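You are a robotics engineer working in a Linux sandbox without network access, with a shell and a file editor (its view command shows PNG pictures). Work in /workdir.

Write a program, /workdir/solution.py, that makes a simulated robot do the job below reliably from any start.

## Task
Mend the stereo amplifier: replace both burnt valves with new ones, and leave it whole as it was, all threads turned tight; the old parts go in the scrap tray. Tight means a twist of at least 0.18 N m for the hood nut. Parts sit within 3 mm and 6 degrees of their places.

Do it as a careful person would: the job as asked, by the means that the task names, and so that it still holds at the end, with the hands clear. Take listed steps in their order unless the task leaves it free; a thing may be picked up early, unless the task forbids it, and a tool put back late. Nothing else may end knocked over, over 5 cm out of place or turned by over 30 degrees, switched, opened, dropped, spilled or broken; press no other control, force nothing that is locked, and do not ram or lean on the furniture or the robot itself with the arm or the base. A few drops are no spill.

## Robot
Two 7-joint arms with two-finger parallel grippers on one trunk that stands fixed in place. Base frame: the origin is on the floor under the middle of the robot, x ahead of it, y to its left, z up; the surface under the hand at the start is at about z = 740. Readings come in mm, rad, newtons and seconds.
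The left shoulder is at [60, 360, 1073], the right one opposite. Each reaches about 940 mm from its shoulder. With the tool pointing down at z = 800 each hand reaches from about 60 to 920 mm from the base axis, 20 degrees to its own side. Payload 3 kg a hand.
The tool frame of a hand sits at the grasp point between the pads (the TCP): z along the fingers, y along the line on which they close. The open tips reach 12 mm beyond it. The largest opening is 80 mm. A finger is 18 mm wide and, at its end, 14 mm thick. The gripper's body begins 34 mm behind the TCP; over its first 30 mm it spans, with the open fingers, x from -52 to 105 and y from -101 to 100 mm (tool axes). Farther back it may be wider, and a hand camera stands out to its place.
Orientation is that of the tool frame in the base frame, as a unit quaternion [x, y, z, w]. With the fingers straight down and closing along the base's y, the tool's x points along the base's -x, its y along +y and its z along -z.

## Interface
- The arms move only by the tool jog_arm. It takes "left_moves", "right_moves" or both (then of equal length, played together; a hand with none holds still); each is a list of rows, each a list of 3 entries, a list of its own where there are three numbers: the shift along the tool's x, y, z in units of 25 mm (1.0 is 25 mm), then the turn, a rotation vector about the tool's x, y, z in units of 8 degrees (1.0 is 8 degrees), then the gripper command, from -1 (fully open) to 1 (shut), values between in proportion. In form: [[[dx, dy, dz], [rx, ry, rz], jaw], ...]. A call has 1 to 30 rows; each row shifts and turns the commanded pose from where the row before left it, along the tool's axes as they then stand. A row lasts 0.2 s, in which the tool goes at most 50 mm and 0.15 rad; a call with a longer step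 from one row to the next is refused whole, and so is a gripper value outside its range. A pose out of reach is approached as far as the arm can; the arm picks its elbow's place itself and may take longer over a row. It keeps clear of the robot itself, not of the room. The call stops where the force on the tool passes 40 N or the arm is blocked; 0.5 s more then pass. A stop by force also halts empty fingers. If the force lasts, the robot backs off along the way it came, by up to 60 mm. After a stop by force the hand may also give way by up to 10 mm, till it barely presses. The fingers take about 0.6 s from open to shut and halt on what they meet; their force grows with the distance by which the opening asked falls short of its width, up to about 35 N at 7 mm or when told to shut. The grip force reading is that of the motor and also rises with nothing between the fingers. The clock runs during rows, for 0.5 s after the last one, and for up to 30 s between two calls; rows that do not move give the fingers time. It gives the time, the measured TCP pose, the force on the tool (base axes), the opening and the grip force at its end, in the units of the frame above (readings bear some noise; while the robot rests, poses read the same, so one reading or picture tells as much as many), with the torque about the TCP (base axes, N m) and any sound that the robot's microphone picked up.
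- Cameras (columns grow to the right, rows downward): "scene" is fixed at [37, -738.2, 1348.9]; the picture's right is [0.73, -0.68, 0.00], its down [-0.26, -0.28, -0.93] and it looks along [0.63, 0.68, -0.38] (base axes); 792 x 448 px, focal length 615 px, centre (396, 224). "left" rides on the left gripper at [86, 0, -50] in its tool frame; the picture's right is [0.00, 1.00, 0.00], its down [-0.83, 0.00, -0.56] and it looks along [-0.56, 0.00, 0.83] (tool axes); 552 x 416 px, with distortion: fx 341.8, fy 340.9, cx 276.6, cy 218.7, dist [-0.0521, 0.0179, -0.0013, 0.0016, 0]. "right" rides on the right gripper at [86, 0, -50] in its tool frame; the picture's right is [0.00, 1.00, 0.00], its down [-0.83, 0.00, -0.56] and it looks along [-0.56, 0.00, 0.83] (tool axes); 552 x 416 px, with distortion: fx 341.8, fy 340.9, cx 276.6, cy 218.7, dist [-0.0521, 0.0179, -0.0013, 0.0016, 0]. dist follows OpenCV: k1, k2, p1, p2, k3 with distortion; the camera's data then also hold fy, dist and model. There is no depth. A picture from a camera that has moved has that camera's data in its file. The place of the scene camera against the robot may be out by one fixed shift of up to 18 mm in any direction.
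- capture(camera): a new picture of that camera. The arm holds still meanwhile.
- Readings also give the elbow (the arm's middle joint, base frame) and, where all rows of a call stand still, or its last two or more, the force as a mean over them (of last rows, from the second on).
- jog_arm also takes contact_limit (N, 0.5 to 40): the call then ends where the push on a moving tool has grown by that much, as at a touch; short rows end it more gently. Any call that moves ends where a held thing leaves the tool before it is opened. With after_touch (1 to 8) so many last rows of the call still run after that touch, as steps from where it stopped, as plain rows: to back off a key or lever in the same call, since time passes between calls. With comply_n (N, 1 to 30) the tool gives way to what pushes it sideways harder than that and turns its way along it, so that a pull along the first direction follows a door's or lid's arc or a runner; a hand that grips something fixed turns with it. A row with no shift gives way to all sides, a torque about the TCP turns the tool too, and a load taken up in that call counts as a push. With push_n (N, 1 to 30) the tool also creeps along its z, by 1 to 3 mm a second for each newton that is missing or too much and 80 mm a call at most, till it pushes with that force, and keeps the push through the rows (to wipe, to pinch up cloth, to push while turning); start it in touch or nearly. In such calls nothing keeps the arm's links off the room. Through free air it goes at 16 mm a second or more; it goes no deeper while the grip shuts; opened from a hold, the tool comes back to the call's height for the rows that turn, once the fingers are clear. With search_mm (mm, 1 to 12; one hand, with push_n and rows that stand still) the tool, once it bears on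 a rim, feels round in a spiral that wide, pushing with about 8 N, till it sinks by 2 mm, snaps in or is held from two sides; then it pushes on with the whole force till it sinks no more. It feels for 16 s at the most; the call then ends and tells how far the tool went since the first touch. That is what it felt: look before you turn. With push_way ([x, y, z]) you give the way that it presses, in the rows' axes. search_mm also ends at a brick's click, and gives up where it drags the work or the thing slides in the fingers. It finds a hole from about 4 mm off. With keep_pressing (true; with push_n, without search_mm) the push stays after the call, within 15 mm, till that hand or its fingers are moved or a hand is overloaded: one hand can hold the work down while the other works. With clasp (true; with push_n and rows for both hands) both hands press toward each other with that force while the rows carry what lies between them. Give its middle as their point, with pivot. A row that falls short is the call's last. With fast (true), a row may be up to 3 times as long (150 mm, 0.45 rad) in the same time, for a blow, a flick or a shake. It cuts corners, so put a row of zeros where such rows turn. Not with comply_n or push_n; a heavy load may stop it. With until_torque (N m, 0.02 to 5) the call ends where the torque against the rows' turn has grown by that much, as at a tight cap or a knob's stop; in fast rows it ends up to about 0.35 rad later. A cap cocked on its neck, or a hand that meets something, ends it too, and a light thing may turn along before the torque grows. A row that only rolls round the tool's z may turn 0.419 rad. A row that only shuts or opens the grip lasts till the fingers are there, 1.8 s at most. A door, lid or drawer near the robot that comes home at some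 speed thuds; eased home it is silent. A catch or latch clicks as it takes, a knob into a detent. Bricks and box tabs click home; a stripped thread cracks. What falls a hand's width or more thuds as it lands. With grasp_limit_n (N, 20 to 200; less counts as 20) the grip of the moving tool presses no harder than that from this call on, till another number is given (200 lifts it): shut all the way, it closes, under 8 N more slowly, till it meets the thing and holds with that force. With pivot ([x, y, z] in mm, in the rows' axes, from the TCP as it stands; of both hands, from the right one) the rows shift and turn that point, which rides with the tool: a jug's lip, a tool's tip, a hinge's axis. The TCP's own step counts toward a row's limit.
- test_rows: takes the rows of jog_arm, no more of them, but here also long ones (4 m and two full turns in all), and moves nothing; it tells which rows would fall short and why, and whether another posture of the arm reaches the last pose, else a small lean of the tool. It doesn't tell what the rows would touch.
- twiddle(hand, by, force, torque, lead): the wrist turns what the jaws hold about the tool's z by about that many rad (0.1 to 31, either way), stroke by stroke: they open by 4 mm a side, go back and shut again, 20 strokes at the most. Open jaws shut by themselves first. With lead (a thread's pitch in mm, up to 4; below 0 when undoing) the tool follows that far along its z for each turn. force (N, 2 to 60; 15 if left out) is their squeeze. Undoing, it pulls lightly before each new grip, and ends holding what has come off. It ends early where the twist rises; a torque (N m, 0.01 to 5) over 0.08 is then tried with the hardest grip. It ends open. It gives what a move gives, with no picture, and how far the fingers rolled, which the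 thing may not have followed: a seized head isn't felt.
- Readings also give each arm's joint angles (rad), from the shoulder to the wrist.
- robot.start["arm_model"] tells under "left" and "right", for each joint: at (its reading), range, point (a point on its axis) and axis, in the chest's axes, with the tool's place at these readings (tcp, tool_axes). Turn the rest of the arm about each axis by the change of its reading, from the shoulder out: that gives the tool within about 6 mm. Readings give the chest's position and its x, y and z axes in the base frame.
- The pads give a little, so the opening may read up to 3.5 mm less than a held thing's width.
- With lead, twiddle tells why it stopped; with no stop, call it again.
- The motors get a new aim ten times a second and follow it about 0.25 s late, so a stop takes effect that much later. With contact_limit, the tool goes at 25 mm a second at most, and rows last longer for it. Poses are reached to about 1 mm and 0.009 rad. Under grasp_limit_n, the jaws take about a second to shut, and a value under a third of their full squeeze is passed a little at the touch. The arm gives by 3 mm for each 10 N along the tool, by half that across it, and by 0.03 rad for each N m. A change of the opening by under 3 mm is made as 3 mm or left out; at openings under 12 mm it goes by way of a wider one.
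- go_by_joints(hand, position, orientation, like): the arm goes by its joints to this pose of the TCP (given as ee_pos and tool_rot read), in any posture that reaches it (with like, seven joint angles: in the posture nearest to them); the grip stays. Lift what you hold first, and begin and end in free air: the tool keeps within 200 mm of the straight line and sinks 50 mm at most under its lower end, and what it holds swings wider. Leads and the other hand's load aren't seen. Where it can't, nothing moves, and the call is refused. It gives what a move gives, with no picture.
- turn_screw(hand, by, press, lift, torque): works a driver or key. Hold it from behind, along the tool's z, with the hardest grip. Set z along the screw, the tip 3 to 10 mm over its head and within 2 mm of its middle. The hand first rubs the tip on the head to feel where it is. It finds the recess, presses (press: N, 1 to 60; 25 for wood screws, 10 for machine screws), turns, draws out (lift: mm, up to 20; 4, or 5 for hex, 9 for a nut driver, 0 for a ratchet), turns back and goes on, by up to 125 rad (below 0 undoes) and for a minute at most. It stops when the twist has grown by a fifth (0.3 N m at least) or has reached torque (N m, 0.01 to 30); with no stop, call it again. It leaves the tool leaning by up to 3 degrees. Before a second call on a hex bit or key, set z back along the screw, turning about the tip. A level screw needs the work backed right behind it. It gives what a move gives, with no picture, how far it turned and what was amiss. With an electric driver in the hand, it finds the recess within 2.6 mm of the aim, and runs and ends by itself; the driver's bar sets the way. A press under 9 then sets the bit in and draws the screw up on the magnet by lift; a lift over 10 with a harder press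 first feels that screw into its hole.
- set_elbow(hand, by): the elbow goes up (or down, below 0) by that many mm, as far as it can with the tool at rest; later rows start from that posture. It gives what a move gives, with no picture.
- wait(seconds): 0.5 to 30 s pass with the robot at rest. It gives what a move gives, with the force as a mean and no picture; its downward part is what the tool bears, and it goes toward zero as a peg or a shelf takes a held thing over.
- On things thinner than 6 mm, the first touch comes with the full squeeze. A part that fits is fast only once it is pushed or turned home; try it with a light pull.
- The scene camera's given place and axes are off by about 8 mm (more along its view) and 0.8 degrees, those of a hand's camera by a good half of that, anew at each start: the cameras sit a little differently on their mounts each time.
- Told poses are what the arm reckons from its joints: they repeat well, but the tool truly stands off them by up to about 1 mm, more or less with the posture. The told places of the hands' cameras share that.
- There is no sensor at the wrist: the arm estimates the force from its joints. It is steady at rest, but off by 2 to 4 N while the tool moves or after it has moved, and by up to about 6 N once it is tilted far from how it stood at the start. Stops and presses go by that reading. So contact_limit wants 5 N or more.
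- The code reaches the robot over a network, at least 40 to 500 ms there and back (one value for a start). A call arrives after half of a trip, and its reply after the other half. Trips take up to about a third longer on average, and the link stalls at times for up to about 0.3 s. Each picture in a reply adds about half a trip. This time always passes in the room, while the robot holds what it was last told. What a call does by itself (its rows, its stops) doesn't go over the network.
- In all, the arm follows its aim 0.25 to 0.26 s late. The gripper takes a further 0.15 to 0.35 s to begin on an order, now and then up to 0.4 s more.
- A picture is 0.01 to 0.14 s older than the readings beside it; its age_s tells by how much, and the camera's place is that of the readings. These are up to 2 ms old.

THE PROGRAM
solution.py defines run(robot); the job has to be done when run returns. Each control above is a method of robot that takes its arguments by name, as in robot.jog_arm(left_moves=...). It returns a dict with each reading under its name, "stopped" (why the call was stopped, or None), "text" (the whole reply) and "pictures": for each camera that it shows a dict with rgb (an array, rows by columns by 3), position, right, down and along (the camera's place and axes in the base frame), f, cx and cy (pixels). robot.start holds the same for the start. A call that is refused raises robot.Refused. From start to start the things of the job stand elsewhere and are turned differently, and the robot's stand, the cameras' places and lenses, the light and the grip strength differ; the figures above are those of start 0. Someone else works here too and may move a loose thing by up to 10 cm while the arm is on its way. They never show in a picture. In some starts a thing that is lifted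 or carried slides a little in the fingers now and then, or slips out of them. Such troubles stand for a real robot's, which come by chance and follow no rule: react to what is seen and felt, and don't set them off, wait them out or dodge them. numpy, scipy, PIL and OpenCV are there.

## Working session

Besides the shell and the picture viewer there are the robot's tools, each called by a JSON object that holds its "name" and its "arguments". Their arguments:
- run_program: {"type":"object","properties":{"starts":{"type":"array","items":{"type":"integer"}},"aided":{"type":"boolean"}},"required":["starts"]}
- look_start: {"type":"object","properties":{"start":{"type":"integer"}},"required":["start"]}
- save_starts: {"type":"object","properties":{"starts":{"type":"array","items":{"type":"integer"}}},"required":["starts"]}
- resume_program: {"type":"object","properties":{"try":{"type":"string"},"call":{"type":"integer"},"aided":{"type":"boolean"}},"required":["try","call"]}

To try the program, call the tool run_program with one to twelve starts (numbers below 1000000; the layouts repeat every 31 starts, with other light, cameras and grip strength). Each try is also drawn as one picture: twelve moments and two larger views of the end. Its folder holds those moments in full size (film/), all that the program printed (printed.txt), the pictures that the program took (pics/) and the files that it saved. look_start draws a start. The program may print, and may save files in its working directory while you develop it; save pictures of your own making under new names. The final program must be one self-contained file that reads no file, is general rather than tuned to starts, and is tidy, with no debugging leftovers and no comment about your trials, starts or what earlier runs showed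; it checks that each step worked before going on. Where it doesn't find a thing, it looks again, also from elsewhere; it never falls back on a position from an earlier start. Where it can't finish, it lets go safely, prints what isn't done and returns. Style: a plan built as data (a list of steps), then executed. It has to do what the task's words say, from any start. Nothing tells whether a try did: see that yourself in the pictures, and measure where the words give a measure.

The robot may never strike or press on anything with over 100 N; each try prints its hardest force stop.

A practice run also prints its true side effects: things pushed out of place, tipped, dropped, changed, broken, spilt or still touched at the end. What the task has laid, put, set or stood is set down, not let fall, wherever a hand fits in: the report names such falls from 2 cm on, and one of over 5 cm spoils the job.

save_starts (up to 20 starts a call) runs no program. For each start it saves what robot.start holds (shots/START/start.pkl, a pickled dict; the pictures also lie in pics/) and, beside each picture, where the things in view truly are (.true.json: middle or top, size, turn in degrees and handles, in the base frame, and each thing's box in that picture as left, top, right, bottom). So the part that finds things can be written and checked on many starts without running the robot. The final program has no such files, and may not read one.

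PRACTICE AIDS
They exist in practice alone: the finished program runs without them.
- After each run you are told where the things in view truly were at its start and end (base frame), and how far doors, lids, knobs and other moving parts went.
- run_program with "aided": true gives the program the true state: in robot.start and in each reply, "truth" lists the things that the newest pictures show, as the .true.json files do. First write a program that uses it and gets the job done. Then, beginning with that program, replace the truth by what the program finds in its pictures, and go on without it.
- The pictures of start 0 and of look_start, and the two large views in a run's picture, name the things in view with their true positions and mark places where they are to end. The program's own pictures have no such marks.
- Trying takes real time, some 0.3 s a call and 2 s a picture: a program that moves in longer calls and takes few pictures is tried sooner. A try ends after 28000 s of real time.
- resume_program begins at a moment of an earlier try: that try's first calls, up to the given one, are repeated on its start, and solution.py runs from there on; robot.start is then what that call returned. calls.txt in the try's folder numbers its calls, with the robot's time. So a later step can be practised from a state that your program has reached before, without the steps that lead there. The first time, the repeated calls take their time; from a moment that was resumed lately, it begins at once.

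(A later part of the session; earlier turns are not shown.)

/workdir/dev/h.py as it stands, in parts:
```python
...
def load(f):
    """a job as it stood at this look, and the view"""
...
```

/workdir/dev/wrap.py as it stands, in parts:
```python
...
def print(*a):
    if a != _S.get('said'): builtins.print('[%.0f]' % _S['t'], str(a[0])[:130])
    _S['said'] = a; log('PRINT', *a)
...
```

{"name": "run_program", "arguments": {"starts": [987654,9,3101,6211,15503,31015,62019,93024,155027,310030,620018,930008], "aided": false}}

```text
start 987654: the program ran to its end; ended at 961 s after 403 calls; force stops 0; side effects: none; picture: runs/047_start987654/film.png
truly, at the start (base frame, mm): valve hood middle [704.0, 2.0, 862.0], turned -90.0 degrees; new valve middle [689.0, 331.0, 764.0], turned 176.0 degrees; new valve middle [748.0, 181.0, 764.0], turned -180.0 degrees; hood nut middle [704.0, 2.0, 881.0], turned -90.0 degrees; burnt valve middle [704.0, 44.0, 834.0], turned -90.0 degrees; burnt valve middle [704.0, -40.0, 834.0], turned -90.0 degrees; scrap top [729.0, -278.0, 752.0], turned -90.0 degrees; scrap tray middle [729.0, -278.0, 765.0], turned -90.0 degrees; stereo amplifier middle [732.0, 2.0, 817.0], turned -90.0 degrees
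truly, at the end (base frame, mm): valve hood middle [705.0, 2.0, 862.0], turned -90.0 degrees; new valve middle [704.0, -40.0, 834.0], turned -27.0 degrees; new valve middle [704.0, 44.0, 834.0], turned 54.0 degrees; hood nut middle [704.0, 2.0, 881.0], turned -128.0 degrees; burnt valve middle [735.0, -233.0, 768.0], turned -88.0 degrees; burnt valve middle [733.0, -314.0, 768.0], turned 85.0 degrees; scrap top [729.0, -278.0, 752.0], turned -90.0 degrees
truly, parts that move: teal mailer front wall turns from 90 (shut) to 0 (open) degrees: 0 at the start, 0 to 0 on the way, 0 at the end
The amplifier is mended.

start 9: the program ran to its end; ended at 1023 s after 415 calls; force stops 0; side effects: none; picture: runs/047_start9/film.png
truly, at the start (base frame, mm): valve hood middle [704.0, 2.0, 862.0], turned -90.0 degrees; new valve middle [738.0, 360.0, 764.0], turned 37.0 degrees; new valve middle [691.0, 167.0, 764.0], turned 154.0 degrees; hood nut middle [704.0, 2.0, 881.0], turned -90.0 degrees; burnt valve middle [704.0, 44.0, 834.0], turned -90.0 degrees; burnt valve middle [704.0, -40.0, 834.0], turned -90.0 degrees; scrap top [729.0, -278.0, 752.0], turned -90.0 degrees; valve holder middle [719.0, 262.0, 758.0], turned -90.0 degrees; scrap tray middle [729.0, -278.0, 765.0], turned -90.0 degrees
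truly, at the end (base frame, mm): valve hood middle [704.0, 2.0, 862.0], turned -90.0 degrees; new valve middle [704.0, 44.0, 834.0], turned 71.0 degrees; new valve middle [704.0, -40.0, 834.0], turned -48.0 degrees; hood nut middle [704.0, 2.0, 881.0], turned -128.0 degrees; burnt valve middle [725.0, -238.0, 768.0], turned -90.0 degrees; burnt valve middle [729.0, -301.0, 768.0], turned -100.0 degrees; scrap top [729.0, -278.0, 752.0], turned -90.0 degrees
truly, parts that move: teal mailer right front ear turns from 90 (shut) to 0 (open) degrees: -0 at the start, -0 to -0 on the way, -0 at the end; teal mailer front wall turns from 90 (shut) to 0 (open) degrees: 0 at the start, 0 to 0 on the way, 0 at the end
While trying to put the right burnt valve in the scrap tray: the burnt valve slipped out of the fingers.
While trying to put the hood back on: the hood slipped out of the fingers.
The amplifier is mended.

start 3101: the program ran to its end; ended at 943 s after 372 calls; force stops 0; side effects: none; picture: runs/047_start3101/film.png
truly, at the start (base frame, mm): valve hood middle [654.0, -98.0, 862.0], turned -90.0 degrees; new valve middle [738.0, 219.0, 764.0], turned 84.0 degrees; new valve middle [666.0, 72.0, 777.0], turned 6.0 degrees; hood nut middle [654.0, -98.0, 881.0], turned -90.0 degrees; burnt valve middle [654.0, -56.0, 834.0], turned -90.0 degrees; burnt valve middle [654.0, -140.0, 834.0], turned -90.0 degrees; scrap top [679.0, -378.0, 752.0], turned -90.0 degrees; stereo amplifier middle [682.0, -98.0, 817.0], turned -90.0 degrees; scrap tray middle [679.0, -378.0, 765.0], turned -90.0 degrees; valve holder middle [669.0, 162.0, 758.0], turned -90.0 degrees; kit board middle [709.0, -98.0, 744.0], turned -90.0 degrees
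truly, at the end (base frame, mm): valve hood middle [655.0, -98.0, 862.0], turned -90.0 degrees; new valve middle [654.0, -140.0, 834.0], turned -99.0 degrees; new valve middle [654.0, -56.0, 834.0], turned -26.0 degrees; hood nut middle [654.0, -98.0, 881.0], turned -113.0 degrees; burnt valve middle [677.0, -406.0, 768.0], turned -92.0 degrees; burnt valve middle [680.0, -348.0, 768.0], turned 88.0 degrees; scrap top [679.0, -378.0, 752.0], turned -90.0 degrees
The amplifier is mended.

start 6211: the program ran to its end; ended at 972 s after 380 calls; force stops 0; side effects: none; picture: runs/047_start6211/film.png
truly, at the start (base frame, mm): valve hood middle [654.0, -48.0, 862.0], turned -90.0 degrees; new valve middle [630.0, 286.0, 764.0], turned 176.0 degrees; new valve middle [714.0, 128.0, 764.0], turned 142.0 degrees; hood nut middle [654.0, -48.0, 881.0], turned -90.0 degrees; burnt valve middle [654.0, -6.0, 834.0], turned -90.0 degrees; burnt valve middle [654.0, -90.0, 834.0], turned -90.0 degrees; scrap top [679.0, -328.0, 752.0], turned -90.0 degrees; scrap tray middle [679.0, -328.0, 765.0], turned -90.0 degrees; stereo amplifier middle [682.0, -48.0, 817.0], turned -90.0 degrees; valve holder middle [669.0, 212.0, 758.0], turned -90.0 degrees; kit board middle [709.0, -48.0, 744.0], turned -90.0 degrees; cassette single middle [594.0, -263.0, 642.0], turned -92.0 degrees
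truly, at the end (base frame, mm): valve hood middle [654.0, -48.0, 862.0], turned -90.0 degrees; new valve middle [654.0, -90.0, 834.0], turned -72.0 degrees; new valve middle [654.0, -6.0, 834.0], turned 78.0 degrees; hood nut middle [654.0, -48.0, 881.0], turned -130.0 degrees; burnt valve middle [675.0, -290.0, 768.0], turned -89.0 degrees; burnt valve middle [682.0, -353.0, 768.0], turned 81.0 degrees; scrap top [679.0, -328.0, 752.0], turned -90.0 degrees
truly, parts that move: teal mailer right front ear turns from 90 (shut) to 0 (open) degrees: -0 at the start, -0 to -0 on the way, -0 at the end; teal mailer front wall turns from 90 (shut) to 0 (open) degrees: 0 at the start, 0 to 0 on the way, 0 at the end
The amplifier is mended.

start 15503: the program ran to its end; ended at 1022 s after 416 calls; force stops 0; side effects: none; picture: runs/047_start15503/film.png
truly, at the start (base frame, mm): valve hood middle [604.0, 2.0, 862.0], turned -90.0 degrees; new valve middle [545.0, 222.0, 764.0], turned 95.0 degrees; new valve middle [642.0, 192.0, 764.0], turned 5.0 degrees; hood nut middle [604.0, 2.0, 881.0], turned -90.0 degrees; burnt valve middle [604.0, 44.0, 834.0], turned -90.0 degrees; burnt valve middle [604.0, -40.0, 834.0], turned -90.0 degrees; scrap top [629.0, -278.0, 752.0], turned -90.0 degrees; valve holder middle [619.0, 262.0, 758.0], turned -90.0 degrees; scrap tray middle [629.0, -278.0, 765.0], turned -90.0 degrees; stereo amplifier middle [632.0, 2.0, 817.0], turned -90.0 degrees; kit board middle [659.0, 2.0, 744.0], turned -90.0 degrees
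truly, at the end (base frame, mm): valve hood middle [605.0, 2.0, 862.0], turned -90.0 degrees; new valve middle [604.0, -40.0, 834.0], turned -73.0 degrees; new valve middle [604.0, 44.0, 834.0], turned 95.0 degrees; hood nut middle [604.0, 2.0, 881.0], turned -141.0 degrees; burnt valve middle [632.0, -240.0, 768.0], turned -86.0 degrees; burnt valve middle [632.0, -297.0, 768.0], turned 89.0 degrees; scrap top [629.0, -278.0, 752.0], turned -90.0 degrees
truly, parts that move: teal mailer right outer wall turns from 90 (shut) to 0 (open) degrees: 0 at the start, 0 to 0 on the way, 0 at the end; teal mailer right front ear turns from 90 (shut) to 0 (open) degrees: -0 at the start, -0 to -0 on the way, -0 at the end; teal mailer front wall turns from 90 (shut) to 0 (open) degrees: 0 at the start, 0 to 0 on the way, 0 at the end
The amplifier is mended.

start 31015: the program ran to its end; ended at 993 s after 412 calls; force stops 0; side effects: none; picture: runs/047_start31015/film.png
truly, at the start (base frame, mm): valve hood middle [654.0, -48.0, 862.0], turned -90.0 degrees; new valve middle [743.0, 272.0, 764.0], turned -38.0 degrees; new valve middle [628.0, 142.0, 764.0], turned 110.0 degrees; hood nut middle [654.0, -48.0, 881.0], turned -90.0 degrees; burnt valve middle [654.0, -6.0, 834.0], turned -90.0 degrees; burnt valve middle [654.0, -90.0, 834.0], turned -90.0 degrees; scrap top [679.0, -328.0, 752.0], turned -90.0 degrees; scrap tray middle [679.0, -328.0, 765.0], turned -90.0 degrees; stereo amplifier middle [682.0, -48.0, 817.0], turned -90.0 degrees; valve holder middle [669.0, 212.0, 758.0], turned -90.0 degrees; kit board middle [709.0, -48.0, 744.0], turned -90.0 degrees
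truly, at the end (base frame, mm): valve hood middle [655.0, -47.0, 862.0], turned -90.0 degrees; new valve middle [654.0, -6.0, 834.0], turned 31.0 degrees; new valve middle [654.0, -90.0, 834.0], turned -27.0 degrees; hood nut middle [654.0, -48.0, 881.0], turned -59.0 degrees; burnt valve middle [676.0, -290.0, 768.0], turned -90.0 degrees; burnt valve middle [680.0, -353.0, 768.0], turned 84.0 degrees; scrap top [679.0, -328.0, 752.0], turned -90.0 degrees
While trying to unscrew the hood nut and set it aside: the nut slipped out of the fingers.
The amplifier is mended.

start 62019: the program ran to its end; ended at 1028 s after 397 calls; force stops 0; side effects: none; picture: runs/047_start62019/film.png
truly, at the start (base frame, mm): valve hood middle [604.0, -48.0, 862.0], turned -90.0 degrees; new valve middle [599.0, 310.0, 763.0], turned -68.0 degrees; new valve middle [567.0, 185.0, 763.0], turned 146.0 degrees; hood nut middle [604.0, -48.0, 881.0], turned -90.0 degrees; burnt valve middle [604.0, -6.0, 834.0], turned -90.0 degrees; burnt valve middle [604.0, -90.0, 834.0], turned -90.0 degrees; scrap top [629.0, -328.0, 752.0], turned -90.0 degrees; valve holder middle [619.0, 212.0, 758.0], turned -90.0 degrees; stereo amplifier middle [632.0, -48.0, 817.0], turned -90.0 degrees; scrap tray middle [629.0, -328.0, 765.0], turned -90.0 degrees; kit board middle [659.0, -48.0, 744.0], turned -90.0 degrees
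truly, at the end (base frame, mm): valve hood middle [603.0, -48.0, 862.0], turned -91.0 degrees; new valve middle [604.0, -90.0, 835.0], turned -48.0 degrees; new valve middle [604.0, -6.0, 835.0], turned 56.0 degrees; hood nut middle [604.0, -48.0, 881.0], turned -108.0 degrees; burnt valve middle [628.0, -291.0, 768.0], turned 88.0 degrees; burnt valve middle [635.0, -352.0, 768.0], turned 85.0 degrees; scrap top [629.0, -328.0, 752.0], turned -90.0 degrees
The amplifier is mended.

start 93024: the program ran to its end; ended at 947 s after 399 calls; force stops 0; side effects: none; picture: runs/047_start93024/film.png
truly, at the start (base frame, mm): valve hood middle [704.0, 52.0, 862.0], turned -90.0 degrees; new valve middle [737.0, 430.0, 763.0], turned -35.0 degrees; new valve middle [770.0, 248.0, 763.0], turned -168.0 degrees; hood nut middle [704.0, 52.0, 881.0], turned -90.0 degrees; burnt valve middle [704.0, 94.0, 834.0], turned -90.0 degrees; burnt valve middle [704.0, 10.0, 834.0], turned -90.0 degrees; scrap top [729.0, -228.0, 752.0], turned -90.0 degrees; valve holder middle [719.0, 312.0, 758.0], turned -90.0 degrees
truly, at the end (base frame, mm): valve hood middle [705.0, 52.0, 862.0], turned -90.0 degrees; new valve middle [704.0, 94.0, 834.0], turned 68.0 degrees; new valve middle [704.0, 10.0, 834.0], turned -80.0 degrees; hood nut middle [704.0, 52.0, 881.0], turned -152.0 degrees; burnt valve middle [735.0, -184.0, 768.0], turned -88.0 degrees; burnt valve middle [725.0, -263.0, 768.0], turned 85.0 degrees; scrap top [729.0, -228.0, 752.0], turned -90.0 degrees
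truly, parts that move: teal mailer right front ear turns from 90 (shut) to 0 (open) degrees: -0 at the start, -0 to -0 on the way, -0 at the end; teal mailer front wall turns from 90 (shut) to 0 (open) degrees: 0 at the start, 0 to 0 on the way, 0 at the end; teal mailer left front ear turns from 90 (shut) to 0 (open) degrees: -0 at the start, -0 to -0 on the way, -0 at the end
The amplifier is mended.

start 155027: the program ran to its end; ended at 1007 s after 420 calls; force stops 0; side effects: none; picture: runs/047_start155027/film.png
truly, at the start (base frame, mm): valve hood middle [504.0, 52.0, 862.0], turned -90.0 degrees; new valve middle [436.0, 384.0, 764.0], turned 110.0 degrees; new valve middle [581.0, 217.0, 764.0], turned -152.0 degrees; hood nut middle [504.0, 52.0, 881.0], turned -90.0 degrees; burnt valve middle [504.0, 94.0, 834.0], turned -90.0 degrees; burnt valve middle [504.0, 10.0, 834.0], turned -90.0 degrees; scrap top [529.0, -228.0, 752.0], turned -90.0 degrees; valve holder middle [519.0, 312.0, 758.0], turned -90.0 degrees; stereo amplifier middle [532.0, 52.0, 817.0], turned -90.0 degrees; scrap tray middle [529.0, -228.0, 765.0], turned -90.0 degrees; kit board middle [559.0, 52.0, 744.0], turned -90.0 degrees
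truly, at the end (base frame, mm): valve hood middle [504.0, 52.0, 862.0], turned -90.0 degrees; new valve middle [504.0, 10.0, 834.0], turned -48.0 degrees; new valve middle [504.0, 94.0, 834.0], turned 56.0 degrees; hood nut middle [504.0, 52.0, 881.0], turned -111.0 degrees; burnt valve middle [529.0, -192.0, 768.0], turned -85.0 degrees; burnt valve middle [531.0, -245.0, 768.0], turned 87.0 degrees; scrap top [529.0, -228.0, 752.0], turned -90.0 degrees
truly, parts that move: teal mailer right front ear turns from 90 (shut) to 0 (open) degrees: -0 at the start, -0 to -0 on the way, -0 at the end; teal mailer front wall turns from 90 (shut) to 0 (open) degrees: 0 at the start, 0 to 0 on the way, 0 at the end; teal mailer left front ear turns from 90 (shut) to 0 (open) degrees: -0 at the start, -0 to -0 on the way, -0 at the end
The amplifier is mended.

start 310030: the program ran to its end; ended at 1386 s after 524 calls; force stops 0; side effects: none; picture: runs/047_start310030/film.png
truly, at the start (base frame, mm): valve hood middle [704.0, -148.0, 862.0], turned -90.0 degrees; new valve middle [795.0, 205.0, 764.0], turned 60.0 degrees; new valve middle [797.0, 87.0, 764.0], turned -39.0 degrees; hood nut middle [704.0, -148.0, 881.0], turned -90.0 degrees; burnt valve middle [704.0, -106.0, 834.0], turned -90.0 degrees; burnt valve middle [704.0, -190.0, 834.0], turned -90.0 degrees; scrap top [729.0, -428.0, 752.0], turned -90.0 degrees; valve holder middle [719.0, 112.0, 758.0], turned -90.0 degrees; stereo amplifier middle [732.0, -148.0, 817.0], turned -90.0 degrees; scrap tray middle [729.0, -428.0, 765.0], turned -90.0 degrees; kit board middle [759.0, -148.0, 744.0], turned -90.0 degrees
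truly, at the end (base frame, mm): valve hood middle [703.0, -148.0, 862.0], turned -90.0 degrees; new valve middle [704.0, -190.0, 834.0], turned -30.0 degrees; new valve middle [704.0, -106.0, 834.0], turned 57.0 degrees; hood nut middle [704.0, -148.0, 881.0], turned 44.0 degrees; burnt valve middle [737.0, -382.0, 768.0], turned -92.0 degrees; burnt valve middle [735.0, -464.0, 768.0], turned 85.0 degrees; scrap top [729.0, -428.0, 752.0], turned -90.0 degrees
truly, parts that move: teal mailer right front ear turns from 90 (shut) to 0 (open) degrees: -0 at the start, -0 to -0 on the way, -0 at the end; teal mailer front wall turns from 90 (shut) to 0 (open) degrees: 0 at the start, 0 to 0 on the way, 0 at the end; teal mailer left front ear turns from 90 (shut) to 0 (open) degrees: -0 at the start, -0 to -0 on the way, -0 at the end
While trying to screw the hood nut on tight: the fingers did not close on the nut.
While trying to screw the hood nut on tight: the nut slipped out of the fingers.
While trying to screw the hood nut on tight: the nut slipped out of the fingers.
The amplifier is mended.

start 620018: the program ran to its end; ended at 952 s after 374 calls; force stops 0; side effects: none; picture: runs/047_start620018/film.png
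truly, at the start (base frame, mm): valve hood middle [499.0, -426.0, 862.0], turned -135.0 degrees; new valve middle [698.0, -148.0, 763.0], turned 112.0 degrees; new valve middle [639.0, -310.0, 763.0], turned -140.0 degrees; hood nut middle [499.0, -426.0, 881.0], turned -135.0 degrees; burnt valve middle [529.0, -396.0, 834.0], turned -135.0 degrees; burnt valve middle [470.0, -455.0, 834.0], turned -135.0 degrees; stereo amplifier middle [519.0, -446.0, 817.0], turned -135.0 degrees; scrap tray middle [319.0, -641.0, 765.0], turned -135.0 degrees; kit board middle [538.0, -465.0, 744.0], turned -135.0 degrees
truly, at the end (base frame, mm): valve hood middle [500.0, -426.0, 862.0], turned -136.0 degrees; new valve middle [469.0, -455.0, 834.0], turned 110.0 degrees; new valve middle [529.0, -396.0, 834.0], turned 102.0 degrees; hood nut middle [499.0, -426.0, 881.0], turned 128.0 degrees; burnt valve middle [345.0, -614.0, 768.0], turned 43.0 degrees; burnt valve middle [305.0, -656.0, 768.0], turned 40.0 degrees; scrap top [319.0, -641.0, 752.0], turned -135.0 degrees
truly, parts that move: teal mailer front wall turns from 90 (shut) to 0 (open) degrees: 0 at the start, 0 to 0 on the way, 0 at the end
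The amplifier is mended.

start 930008: the program ran to its end; ended at 1107 s after 659 calls; force stops 0; side effects: va hood on the floor; picture: runs/047_start930008/film.png
truly, at the start (base frame, mm): valve hood middle [704.0, 2.0, 862.0], turned -90.0 degrees; new valve middle [714.0, 338.0, 764.0], turned 10.0 degrees; new valve middle [719.0, 234.0, 798.0], turned -90.0 degrees; hood nut middle [704.0, 2.0, 881.0], turned -90.0 degrees; burnt valve middle [704.0, 44.0, 834.0], turned -90.0 degrees; burnt valve middle [704.0, -40.0, 834.0], turned -90.0 degrees; scrap top [729.0, -278.0, 752.0], turned -90.0 degrees; valve holder middle [719.0, 262.0, 758.0], turned -90.0 degrees; stereo amplifier middle [732.0, 2.0, 817.0], turned -90.0 degrees; scrap tray middle [729.0, -278.0, 765.0], turned -90.0 degrees; kit board middle [759.0, 2.0, 744.0], turned -90.0 degrees
truly, at the end (base frame, mm): valve hood middle [457.0, 435.0, 10.0], turned 74.0 degrees; new valve middle [714.0, 341.0, 764.0], turned 87.0 degrees; new valve middle [719.0, 234.0, 798.0], turned -90.0 degrees; hood nut middle [640.0, 291.0, 756.0], turned 18.0 degrees; burnt valve middle [704.0, 44.0, 834.0], turned -90.0 degrees; burnt valve middle [704.0, -40.0, 834.0], turned -90.0 degrees; scrap top [729.0, -278.0, 752.0], turned -90.0 degrees
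While trying to put the right burnt valve in the scrap tray: the hood is nowhere to be seen.
While trying to put the right burnt valve in the scrap tray: the hood is nowhere to be seen.
While trying to put the right burnt valve in the scrap tray: the hood is nowhere to be seen.
While trying to put the right burnt valve in the scrap tray: the hood is nowhere to be seen.
While trying to put the right burnt valve in the scrap tray: the hood is nowhere to be seen.
Not done: put the right burnt valve in the scrap tray; put the left burnt valve in the scrap tray; plug a new valve into the right socket; plug a new valve into the left socket; put the hood back on; screw the hood nut on tight; take the hands clear.
```

```bash
cd /workdir; cmp solution.py runs/047_start930008/solution.py && echo same; ls runs/047_start930008/pics/*.png | xargs -n1 basename | sed 's/.png//; s/_left/L/; s/_right/R/' | head -30 | tr '\n' ' '; echo; awk '$1>=98 && $1<=150' runs/047_start930008/calls.txt | tr '\n' ';'; ls runs/047_start930008/film
```

```text
same
000L 000R 000_scene 013L 019L 024L 030L 037L 050R 056R 062R 068R 074R 084L 090L 098L 111L 123L 137L 146L 152L 164L 173L 177L 182L 186L 192L 196L 201L 206L 
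98 285.0 s jog_arm;99 286.2 s jog_arm;100 287.4 s jog_arm;101 287.5 s capture;102 288.9 s jog_arm;103 291.7 s jog_arm;104 344.4 s twiddle;105 345.8 s jog_arm;106 347.4 s jog_arm;107 348.2 s test_rows;108 349.2 s test_rows;109 351.8 s jog_arm;110 354.4 s jog_arm;111 355.9 s jog_arm;112 357.1 s jog_arm;113 357.2 s capture;114 358.5 s jog_arm;115 359.5 s jog_arm;116 362.6 s jog_arm;117 363.4 s jog_arm;118 364.6 s jog_arm;119 366.5 s jog_arm;120 367.7 s jog_arm;121 367.8 s capture;122 369.6 s test_rows;123 372.1 s jog_arm;124 373.8 s jog_arm;125 375.1 s jog_arm;126 376.3 s jog_arm;127 376.4 s capture;128 377.8 s jog_arm;129 380.6 s jog_arm;130 382.5 s jog_arm;131 384.1 s jog_arm;132 384.4 s test_rows;133 385.3 s test_rows;134 387.9 s jog_arm;135 390.2 s jog_arm;136 391.5 s jog_arm;137 392.7 s jog_arm;138 392.8 s capture;139 394.0 s jog_arm;140 395.1 s jog_arm;141 398.2 s jog_arm;142 399.0 s jog_arm;143 400.2 s jog_arm;144 402.1 s jog_arm;145 403.3 s jog_arm;146 403.4 s capture;147 404.7 s test_rows;148 406.9 s jog_arm;149 408.1 s jog_arm;150 408.2 s capture;00_0s.png
01_22s.png
02_55s.png
03_79s.png
04_109s.png
05_204s.png
06_383s.png
07_474s.png
08_587s.png
09_725s.png
10_942s.png
11_1107s.png
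```

View /workdir/runs/047_start930008/film.png

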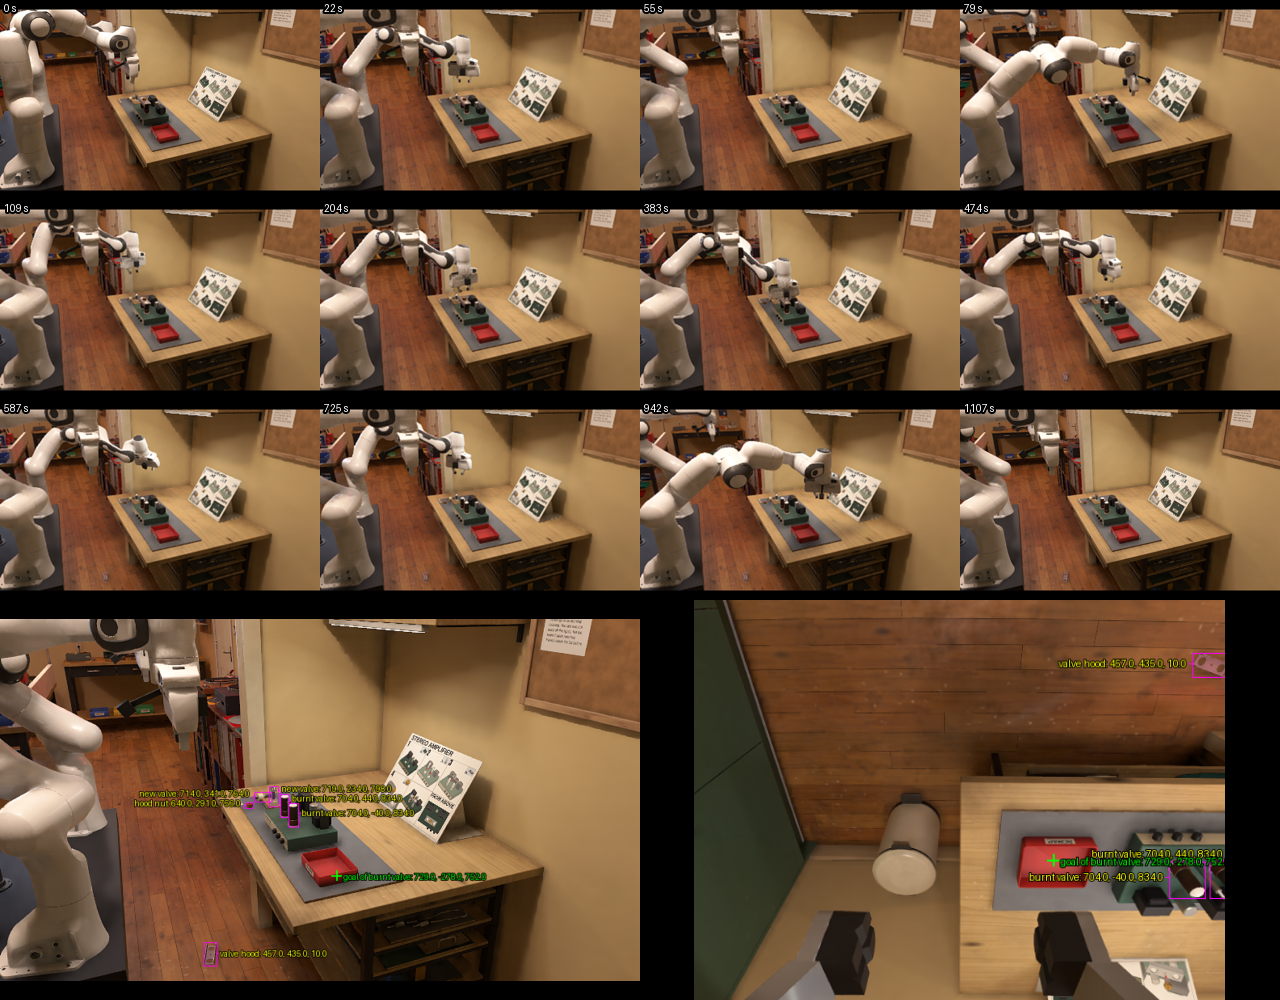

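```bash
cd /workdir && python3 -c "
from PIL import Image, ImageDraw
import json
def sheet(files,out,cols=3,s=0.75):
    ims=[Image.open(f).convert('RGB') for f in files]
    w,h=int(552*s),int(416*s)
    S=Image.new('RGB',(w*cols,h*((len(ims)+cols-1)//cols)))
    for i,(im,f) in enumerate(zip(ims,files)):
        im=im.resize((w,h)); ImageDraw.Draw(im).text((4,4),f.split('/')[-1],fill=(255,255,0)); S.paste(im,(w*(i%cols),h*(i//cols)))
        d=json.load(open(f[:-3]+'json')); print(f[-12:],d['position'],d['along'])
    S.save(out)
f=['runs/047_start930008/pics/%s_left.png'%n for n in (137,146,152,164,173,177)]
sheet(f,'v/last.png')
"
```

```text
137_left.png [584.5, 355.9, 857.5] [0.3625, -0.4272, -0.8283]
146_left.png [585.7, 354.8, 870.9] [0.3559, -0.4251, -0.8323]
152_left.png [704.6, 87.7, 970.9] [-0.001, -0.5584, -0.8296]
164_left.png [701.3, 431.4, 857.0] [-0.3987, -0.3926, -0.8288]
173_left.png [701.2, 431.2, 867.2] [-0.3986, -0.3925, -0.8289]
177_left.png [753.5, 466.4, 1052.0] [-0.4289, -0.3621, -0.8276]
```

View /workdir/v/last.png

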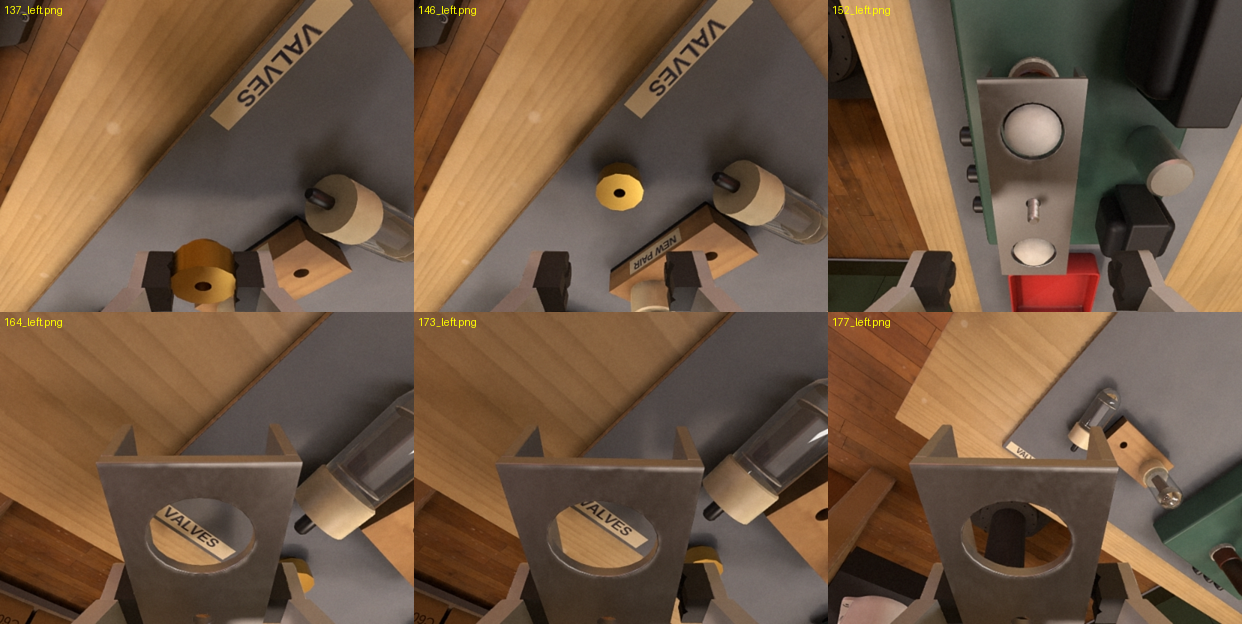

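```bash
cd /workdir; ls; cmp solution.py solution_047.py && echo same; wc -l solution.py parts/*; grep -n "def " solution.py
```

```text
dev
parts
parts_020
parts_029
parts_034
parts_035
parts_039
parts_041
pics
runs
shots
solution.py
solution_036.py
solution_041.py
solution_047.py
start0
v
same
  1721 solution.py
   149 parts/10_geom.py
   139 parts/20_shapes.py
    76 parts/25_kinds.py
   235 parts/30_vision.py
   141 parts/40_hand.py
   264 parts/45_plan.py
   295 parts/50_job.py
   422 parts/60_steps.py
  3442 total
23:def vec(*values):
27:def unit(v):
31:def turn(axis, degrees):
35:def swing(a, b):
45:    def __init__(self, p=(0, 0, 0), R=np.eye(3)):
48:    def __matmul__(self, other):
51:    def __call__(self, points):
54:    def inverse(self):
58:    def shifted(self, by):
61:    def nudged(self, six):
66:    def yaw(self):
70:    def axis(self):
74:def apart(a, b):
79:def swung(pose, p, axis):
84:def roll_between(a, b):
90:def sweep(a, b, step, roll=None, turn_step=0.14):
105:    def __init__(self, model, chest):
115:    def forward(self, q):
125:    def solve(self, poses):
155:def block(x0, x1, y0, y1, z0, z1, corner=0):
159:def rod(r, z0, z1, x=0, y=0):
163:def skin(solid, spacing):
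175:def marks(points, tangents, face, other, radius=0):
181:def line(a, b, spacing):
187:def circle(r, z, count, x=0, y=0, arc=360):
192:def area(x0, x1, y0, y1, z, spacing):
196:def ridge(a, b, face, other=None, spacing=5):
200:def frame(x0, x1, y0, y1, z, spacing, inset=2, face=Z):
206:def border(x0, x1, y0, y1, z, spacing):
211:def ring(r, z, face=Z, x=0, y=0, hole=False, count=20):
216:def flanks(r, z0, z1, spacing=3):
222:    def __init__(self, name, solids, edges=(), patches=(), turned=False):
230:    def skin(self):
234:    def spikes(self):
239:    def distance(self, points):
248:    def pierced(self, starts, ends):
260:    def __init__(self, kind, pose=None):
264:    def off(self, goal):
269:def gap(points, things, most=30.0):
279:def placed(points, poses):
284:def tops(points, things):
292:def gripper(opening):
307:def valve(name, *patches):
316:def front(r, *heights):
321:def beside(r, z0, z1):
383:    def __init__(self, picture, mount=Pose(), opening=None, slack=np.zeros(3)):
395:    def camera(self):
399:    def tool(self):
402:    def project(self, points):
408:    def across(self, local, tangents):
413:    def colours(self):
417:    def layer(self, what, blur):
432:    def read(self, what, blur, pixels):
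436:    def hidden(self, points, things):
443:    def steps(self, pixels, normals, reach):
456:def facing(p, R, camera):
463:def outline(thing, view, others):
481:def fit(views, groups, others=(), reach=8, mount=None, slack=0.01):
534:def rate(kind, p, R, views, blur, most=70):
557:def hone(kind, views, p, R, jitter, axes=np.eye(3), count=1):
579:def search(kind, views, spots, attitudes, jitter, count=1):
591:def seat(views):
613:    def __init__(self, robot, name):
628:    def note(self, reply):
642:    def rows(self, poses):
647:    def follow(self, poses, **options):
660:    def lift_elbow(self):
666:    def reaches(self, poses):
671:    def move(self, goal, step, **options):
674:    def grip(self, opening):
678:    def let_go(self, opening):
682:    def press(self, force, search):
688:    def twiddle(self, nut, by, **options):
696:    def view(self, picture):
700:    def look(self):
706:    def correct(self, by):
710:    def postures(self, poses, things):
715:    def ease(self, poses, things):
725:    def route(self, stops, things):
756:def bulk(opening, load):
761:def clearance(poses, things, opening, load=None, most=6.0):
774:def detours(start, goal, centre):
783:def lowest(spots, shapes, things):
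785:    def cells(points):
794:def cheapest_path(tolls, first, last):
807:def lowered(hand, poses, load, things, hazard):
816:    def pose(cell, height):
829:def grasps(kind, worst):
851:def sift(hand, poses, things):
860:def crowding(hand, poses, widths, things):
875:def stances(hand, kind, goals, ways, things, limit=25):
905:def plan_move(hand, thing, goals, ways, things, limit=25):
914:def plan_halts(hand, kind, halts, goals, rank, things):
920:def at_rest(thing, grounds, eye):
930:def borne(thing, things):
938:def plan_nudge(hand, thing, bench, things):
967:def free_places(thing, bench, things, shoulders, tilt):
978:    def away(point):
988:def toppled(pose, tilt):
995:def tray_places(tray, things):
1033:    def __init__(self, robot):
1042:    def seat(self, name):
1045:    def unseat(self, thing):
1048:    def parts(self, thing):
1051:    def other(self, hand):
1054:    def around(self, *without):
1059:    def grounds(self, thing):
1064:    def obstacles(self, hand, *without):
1070:    def hazard(self, points):
1076:    def way(self, hand, goal, things):
1082:        def checked(stops, margin):
1097:    def travel(self, hand, goal):
1114:    def change_posture(self, hand, goal, things):
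1116:        def aloft(pose):
1126:    def park(self, hand):
1131:    def back_off(self, hand, way, by=STAND_OFF):
1138:    def views_of(self, hand, point, distance, count):
1158:    def nearest_hands(self, point):
1163:    def views_over(self, point):
1171:    def settle(self, thing, pose, views, spread, frame=None):
1176:        def fitted(start, frame, spread, reach):
1189:    def colouring(self, thing, pose, views):
1192:    def track(self, thing, views, spread, frame=None):
1213:    def shift(self, thing, pose):
1219:    def sight(self, thing, views, middle, radius):
1241:    def spot(self, thing, views, middle, radius):
1250:    def find(self, thing):
1276:    def calibrate(self, hand):
1311:    def plan(self, thing, goals, rank, limit=25, hands=None, without=()):
1317:    def free_places(self, thing, tilt, *without):
1321:    def able_hands(self, thing, *without):
1325:    def plan_relay(self, thing, goals, *without):
1340:    def plan_shift(self, thing):
1350:    def approach(self, hand, thing, pick):
1376:    def lift(self, hand, thing, width):
1389:    def take(self, thing, plan):
1395:    def move_over(self, thing, plan):
1401:    def nudge(self, thing):
1419:    def loose_parts(self):
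1422:    def rearrange(self, thing, goals):
1431:    def fetch(self, thing, goals, rank=FIRM):
1444:    def hover(self, hand, place, height, base=None):
1465:    def release(self, hand):
1471:    def lay_down(self, hand, place, base=None):
1491:    def review(self, point):
1500:    def set_aside(self, hand):
1513:    def free_hands(self):
1522:    def over(self, thing, base):
1525:    def tidy_up(self):
1537:    def find_amplifier(self):
1555:    def find_bench(self, views):
1561:    def survey(self, side):
1571:    def check_loose_things(self):
1577:    def at_nut(self, low):
1589:    def unscrew_nut(self):
1602:    def take_off_hood(self):
1606:    def scrap(self, socket):
1619:    def check_seat(self, hand, thing, name):
1628:    def plug_in(self, socket):
1630:        def goals():
1632:        def effort(valve):
1648:    def lower_on_post(self, thing, name, rest):
1662:    def put_on_hood(self):
1667:    def screw_on_nut(self):
1681:    def withdraw(self):
1702:def attempt(job, what, *actions):
1714:def run(robot):
```

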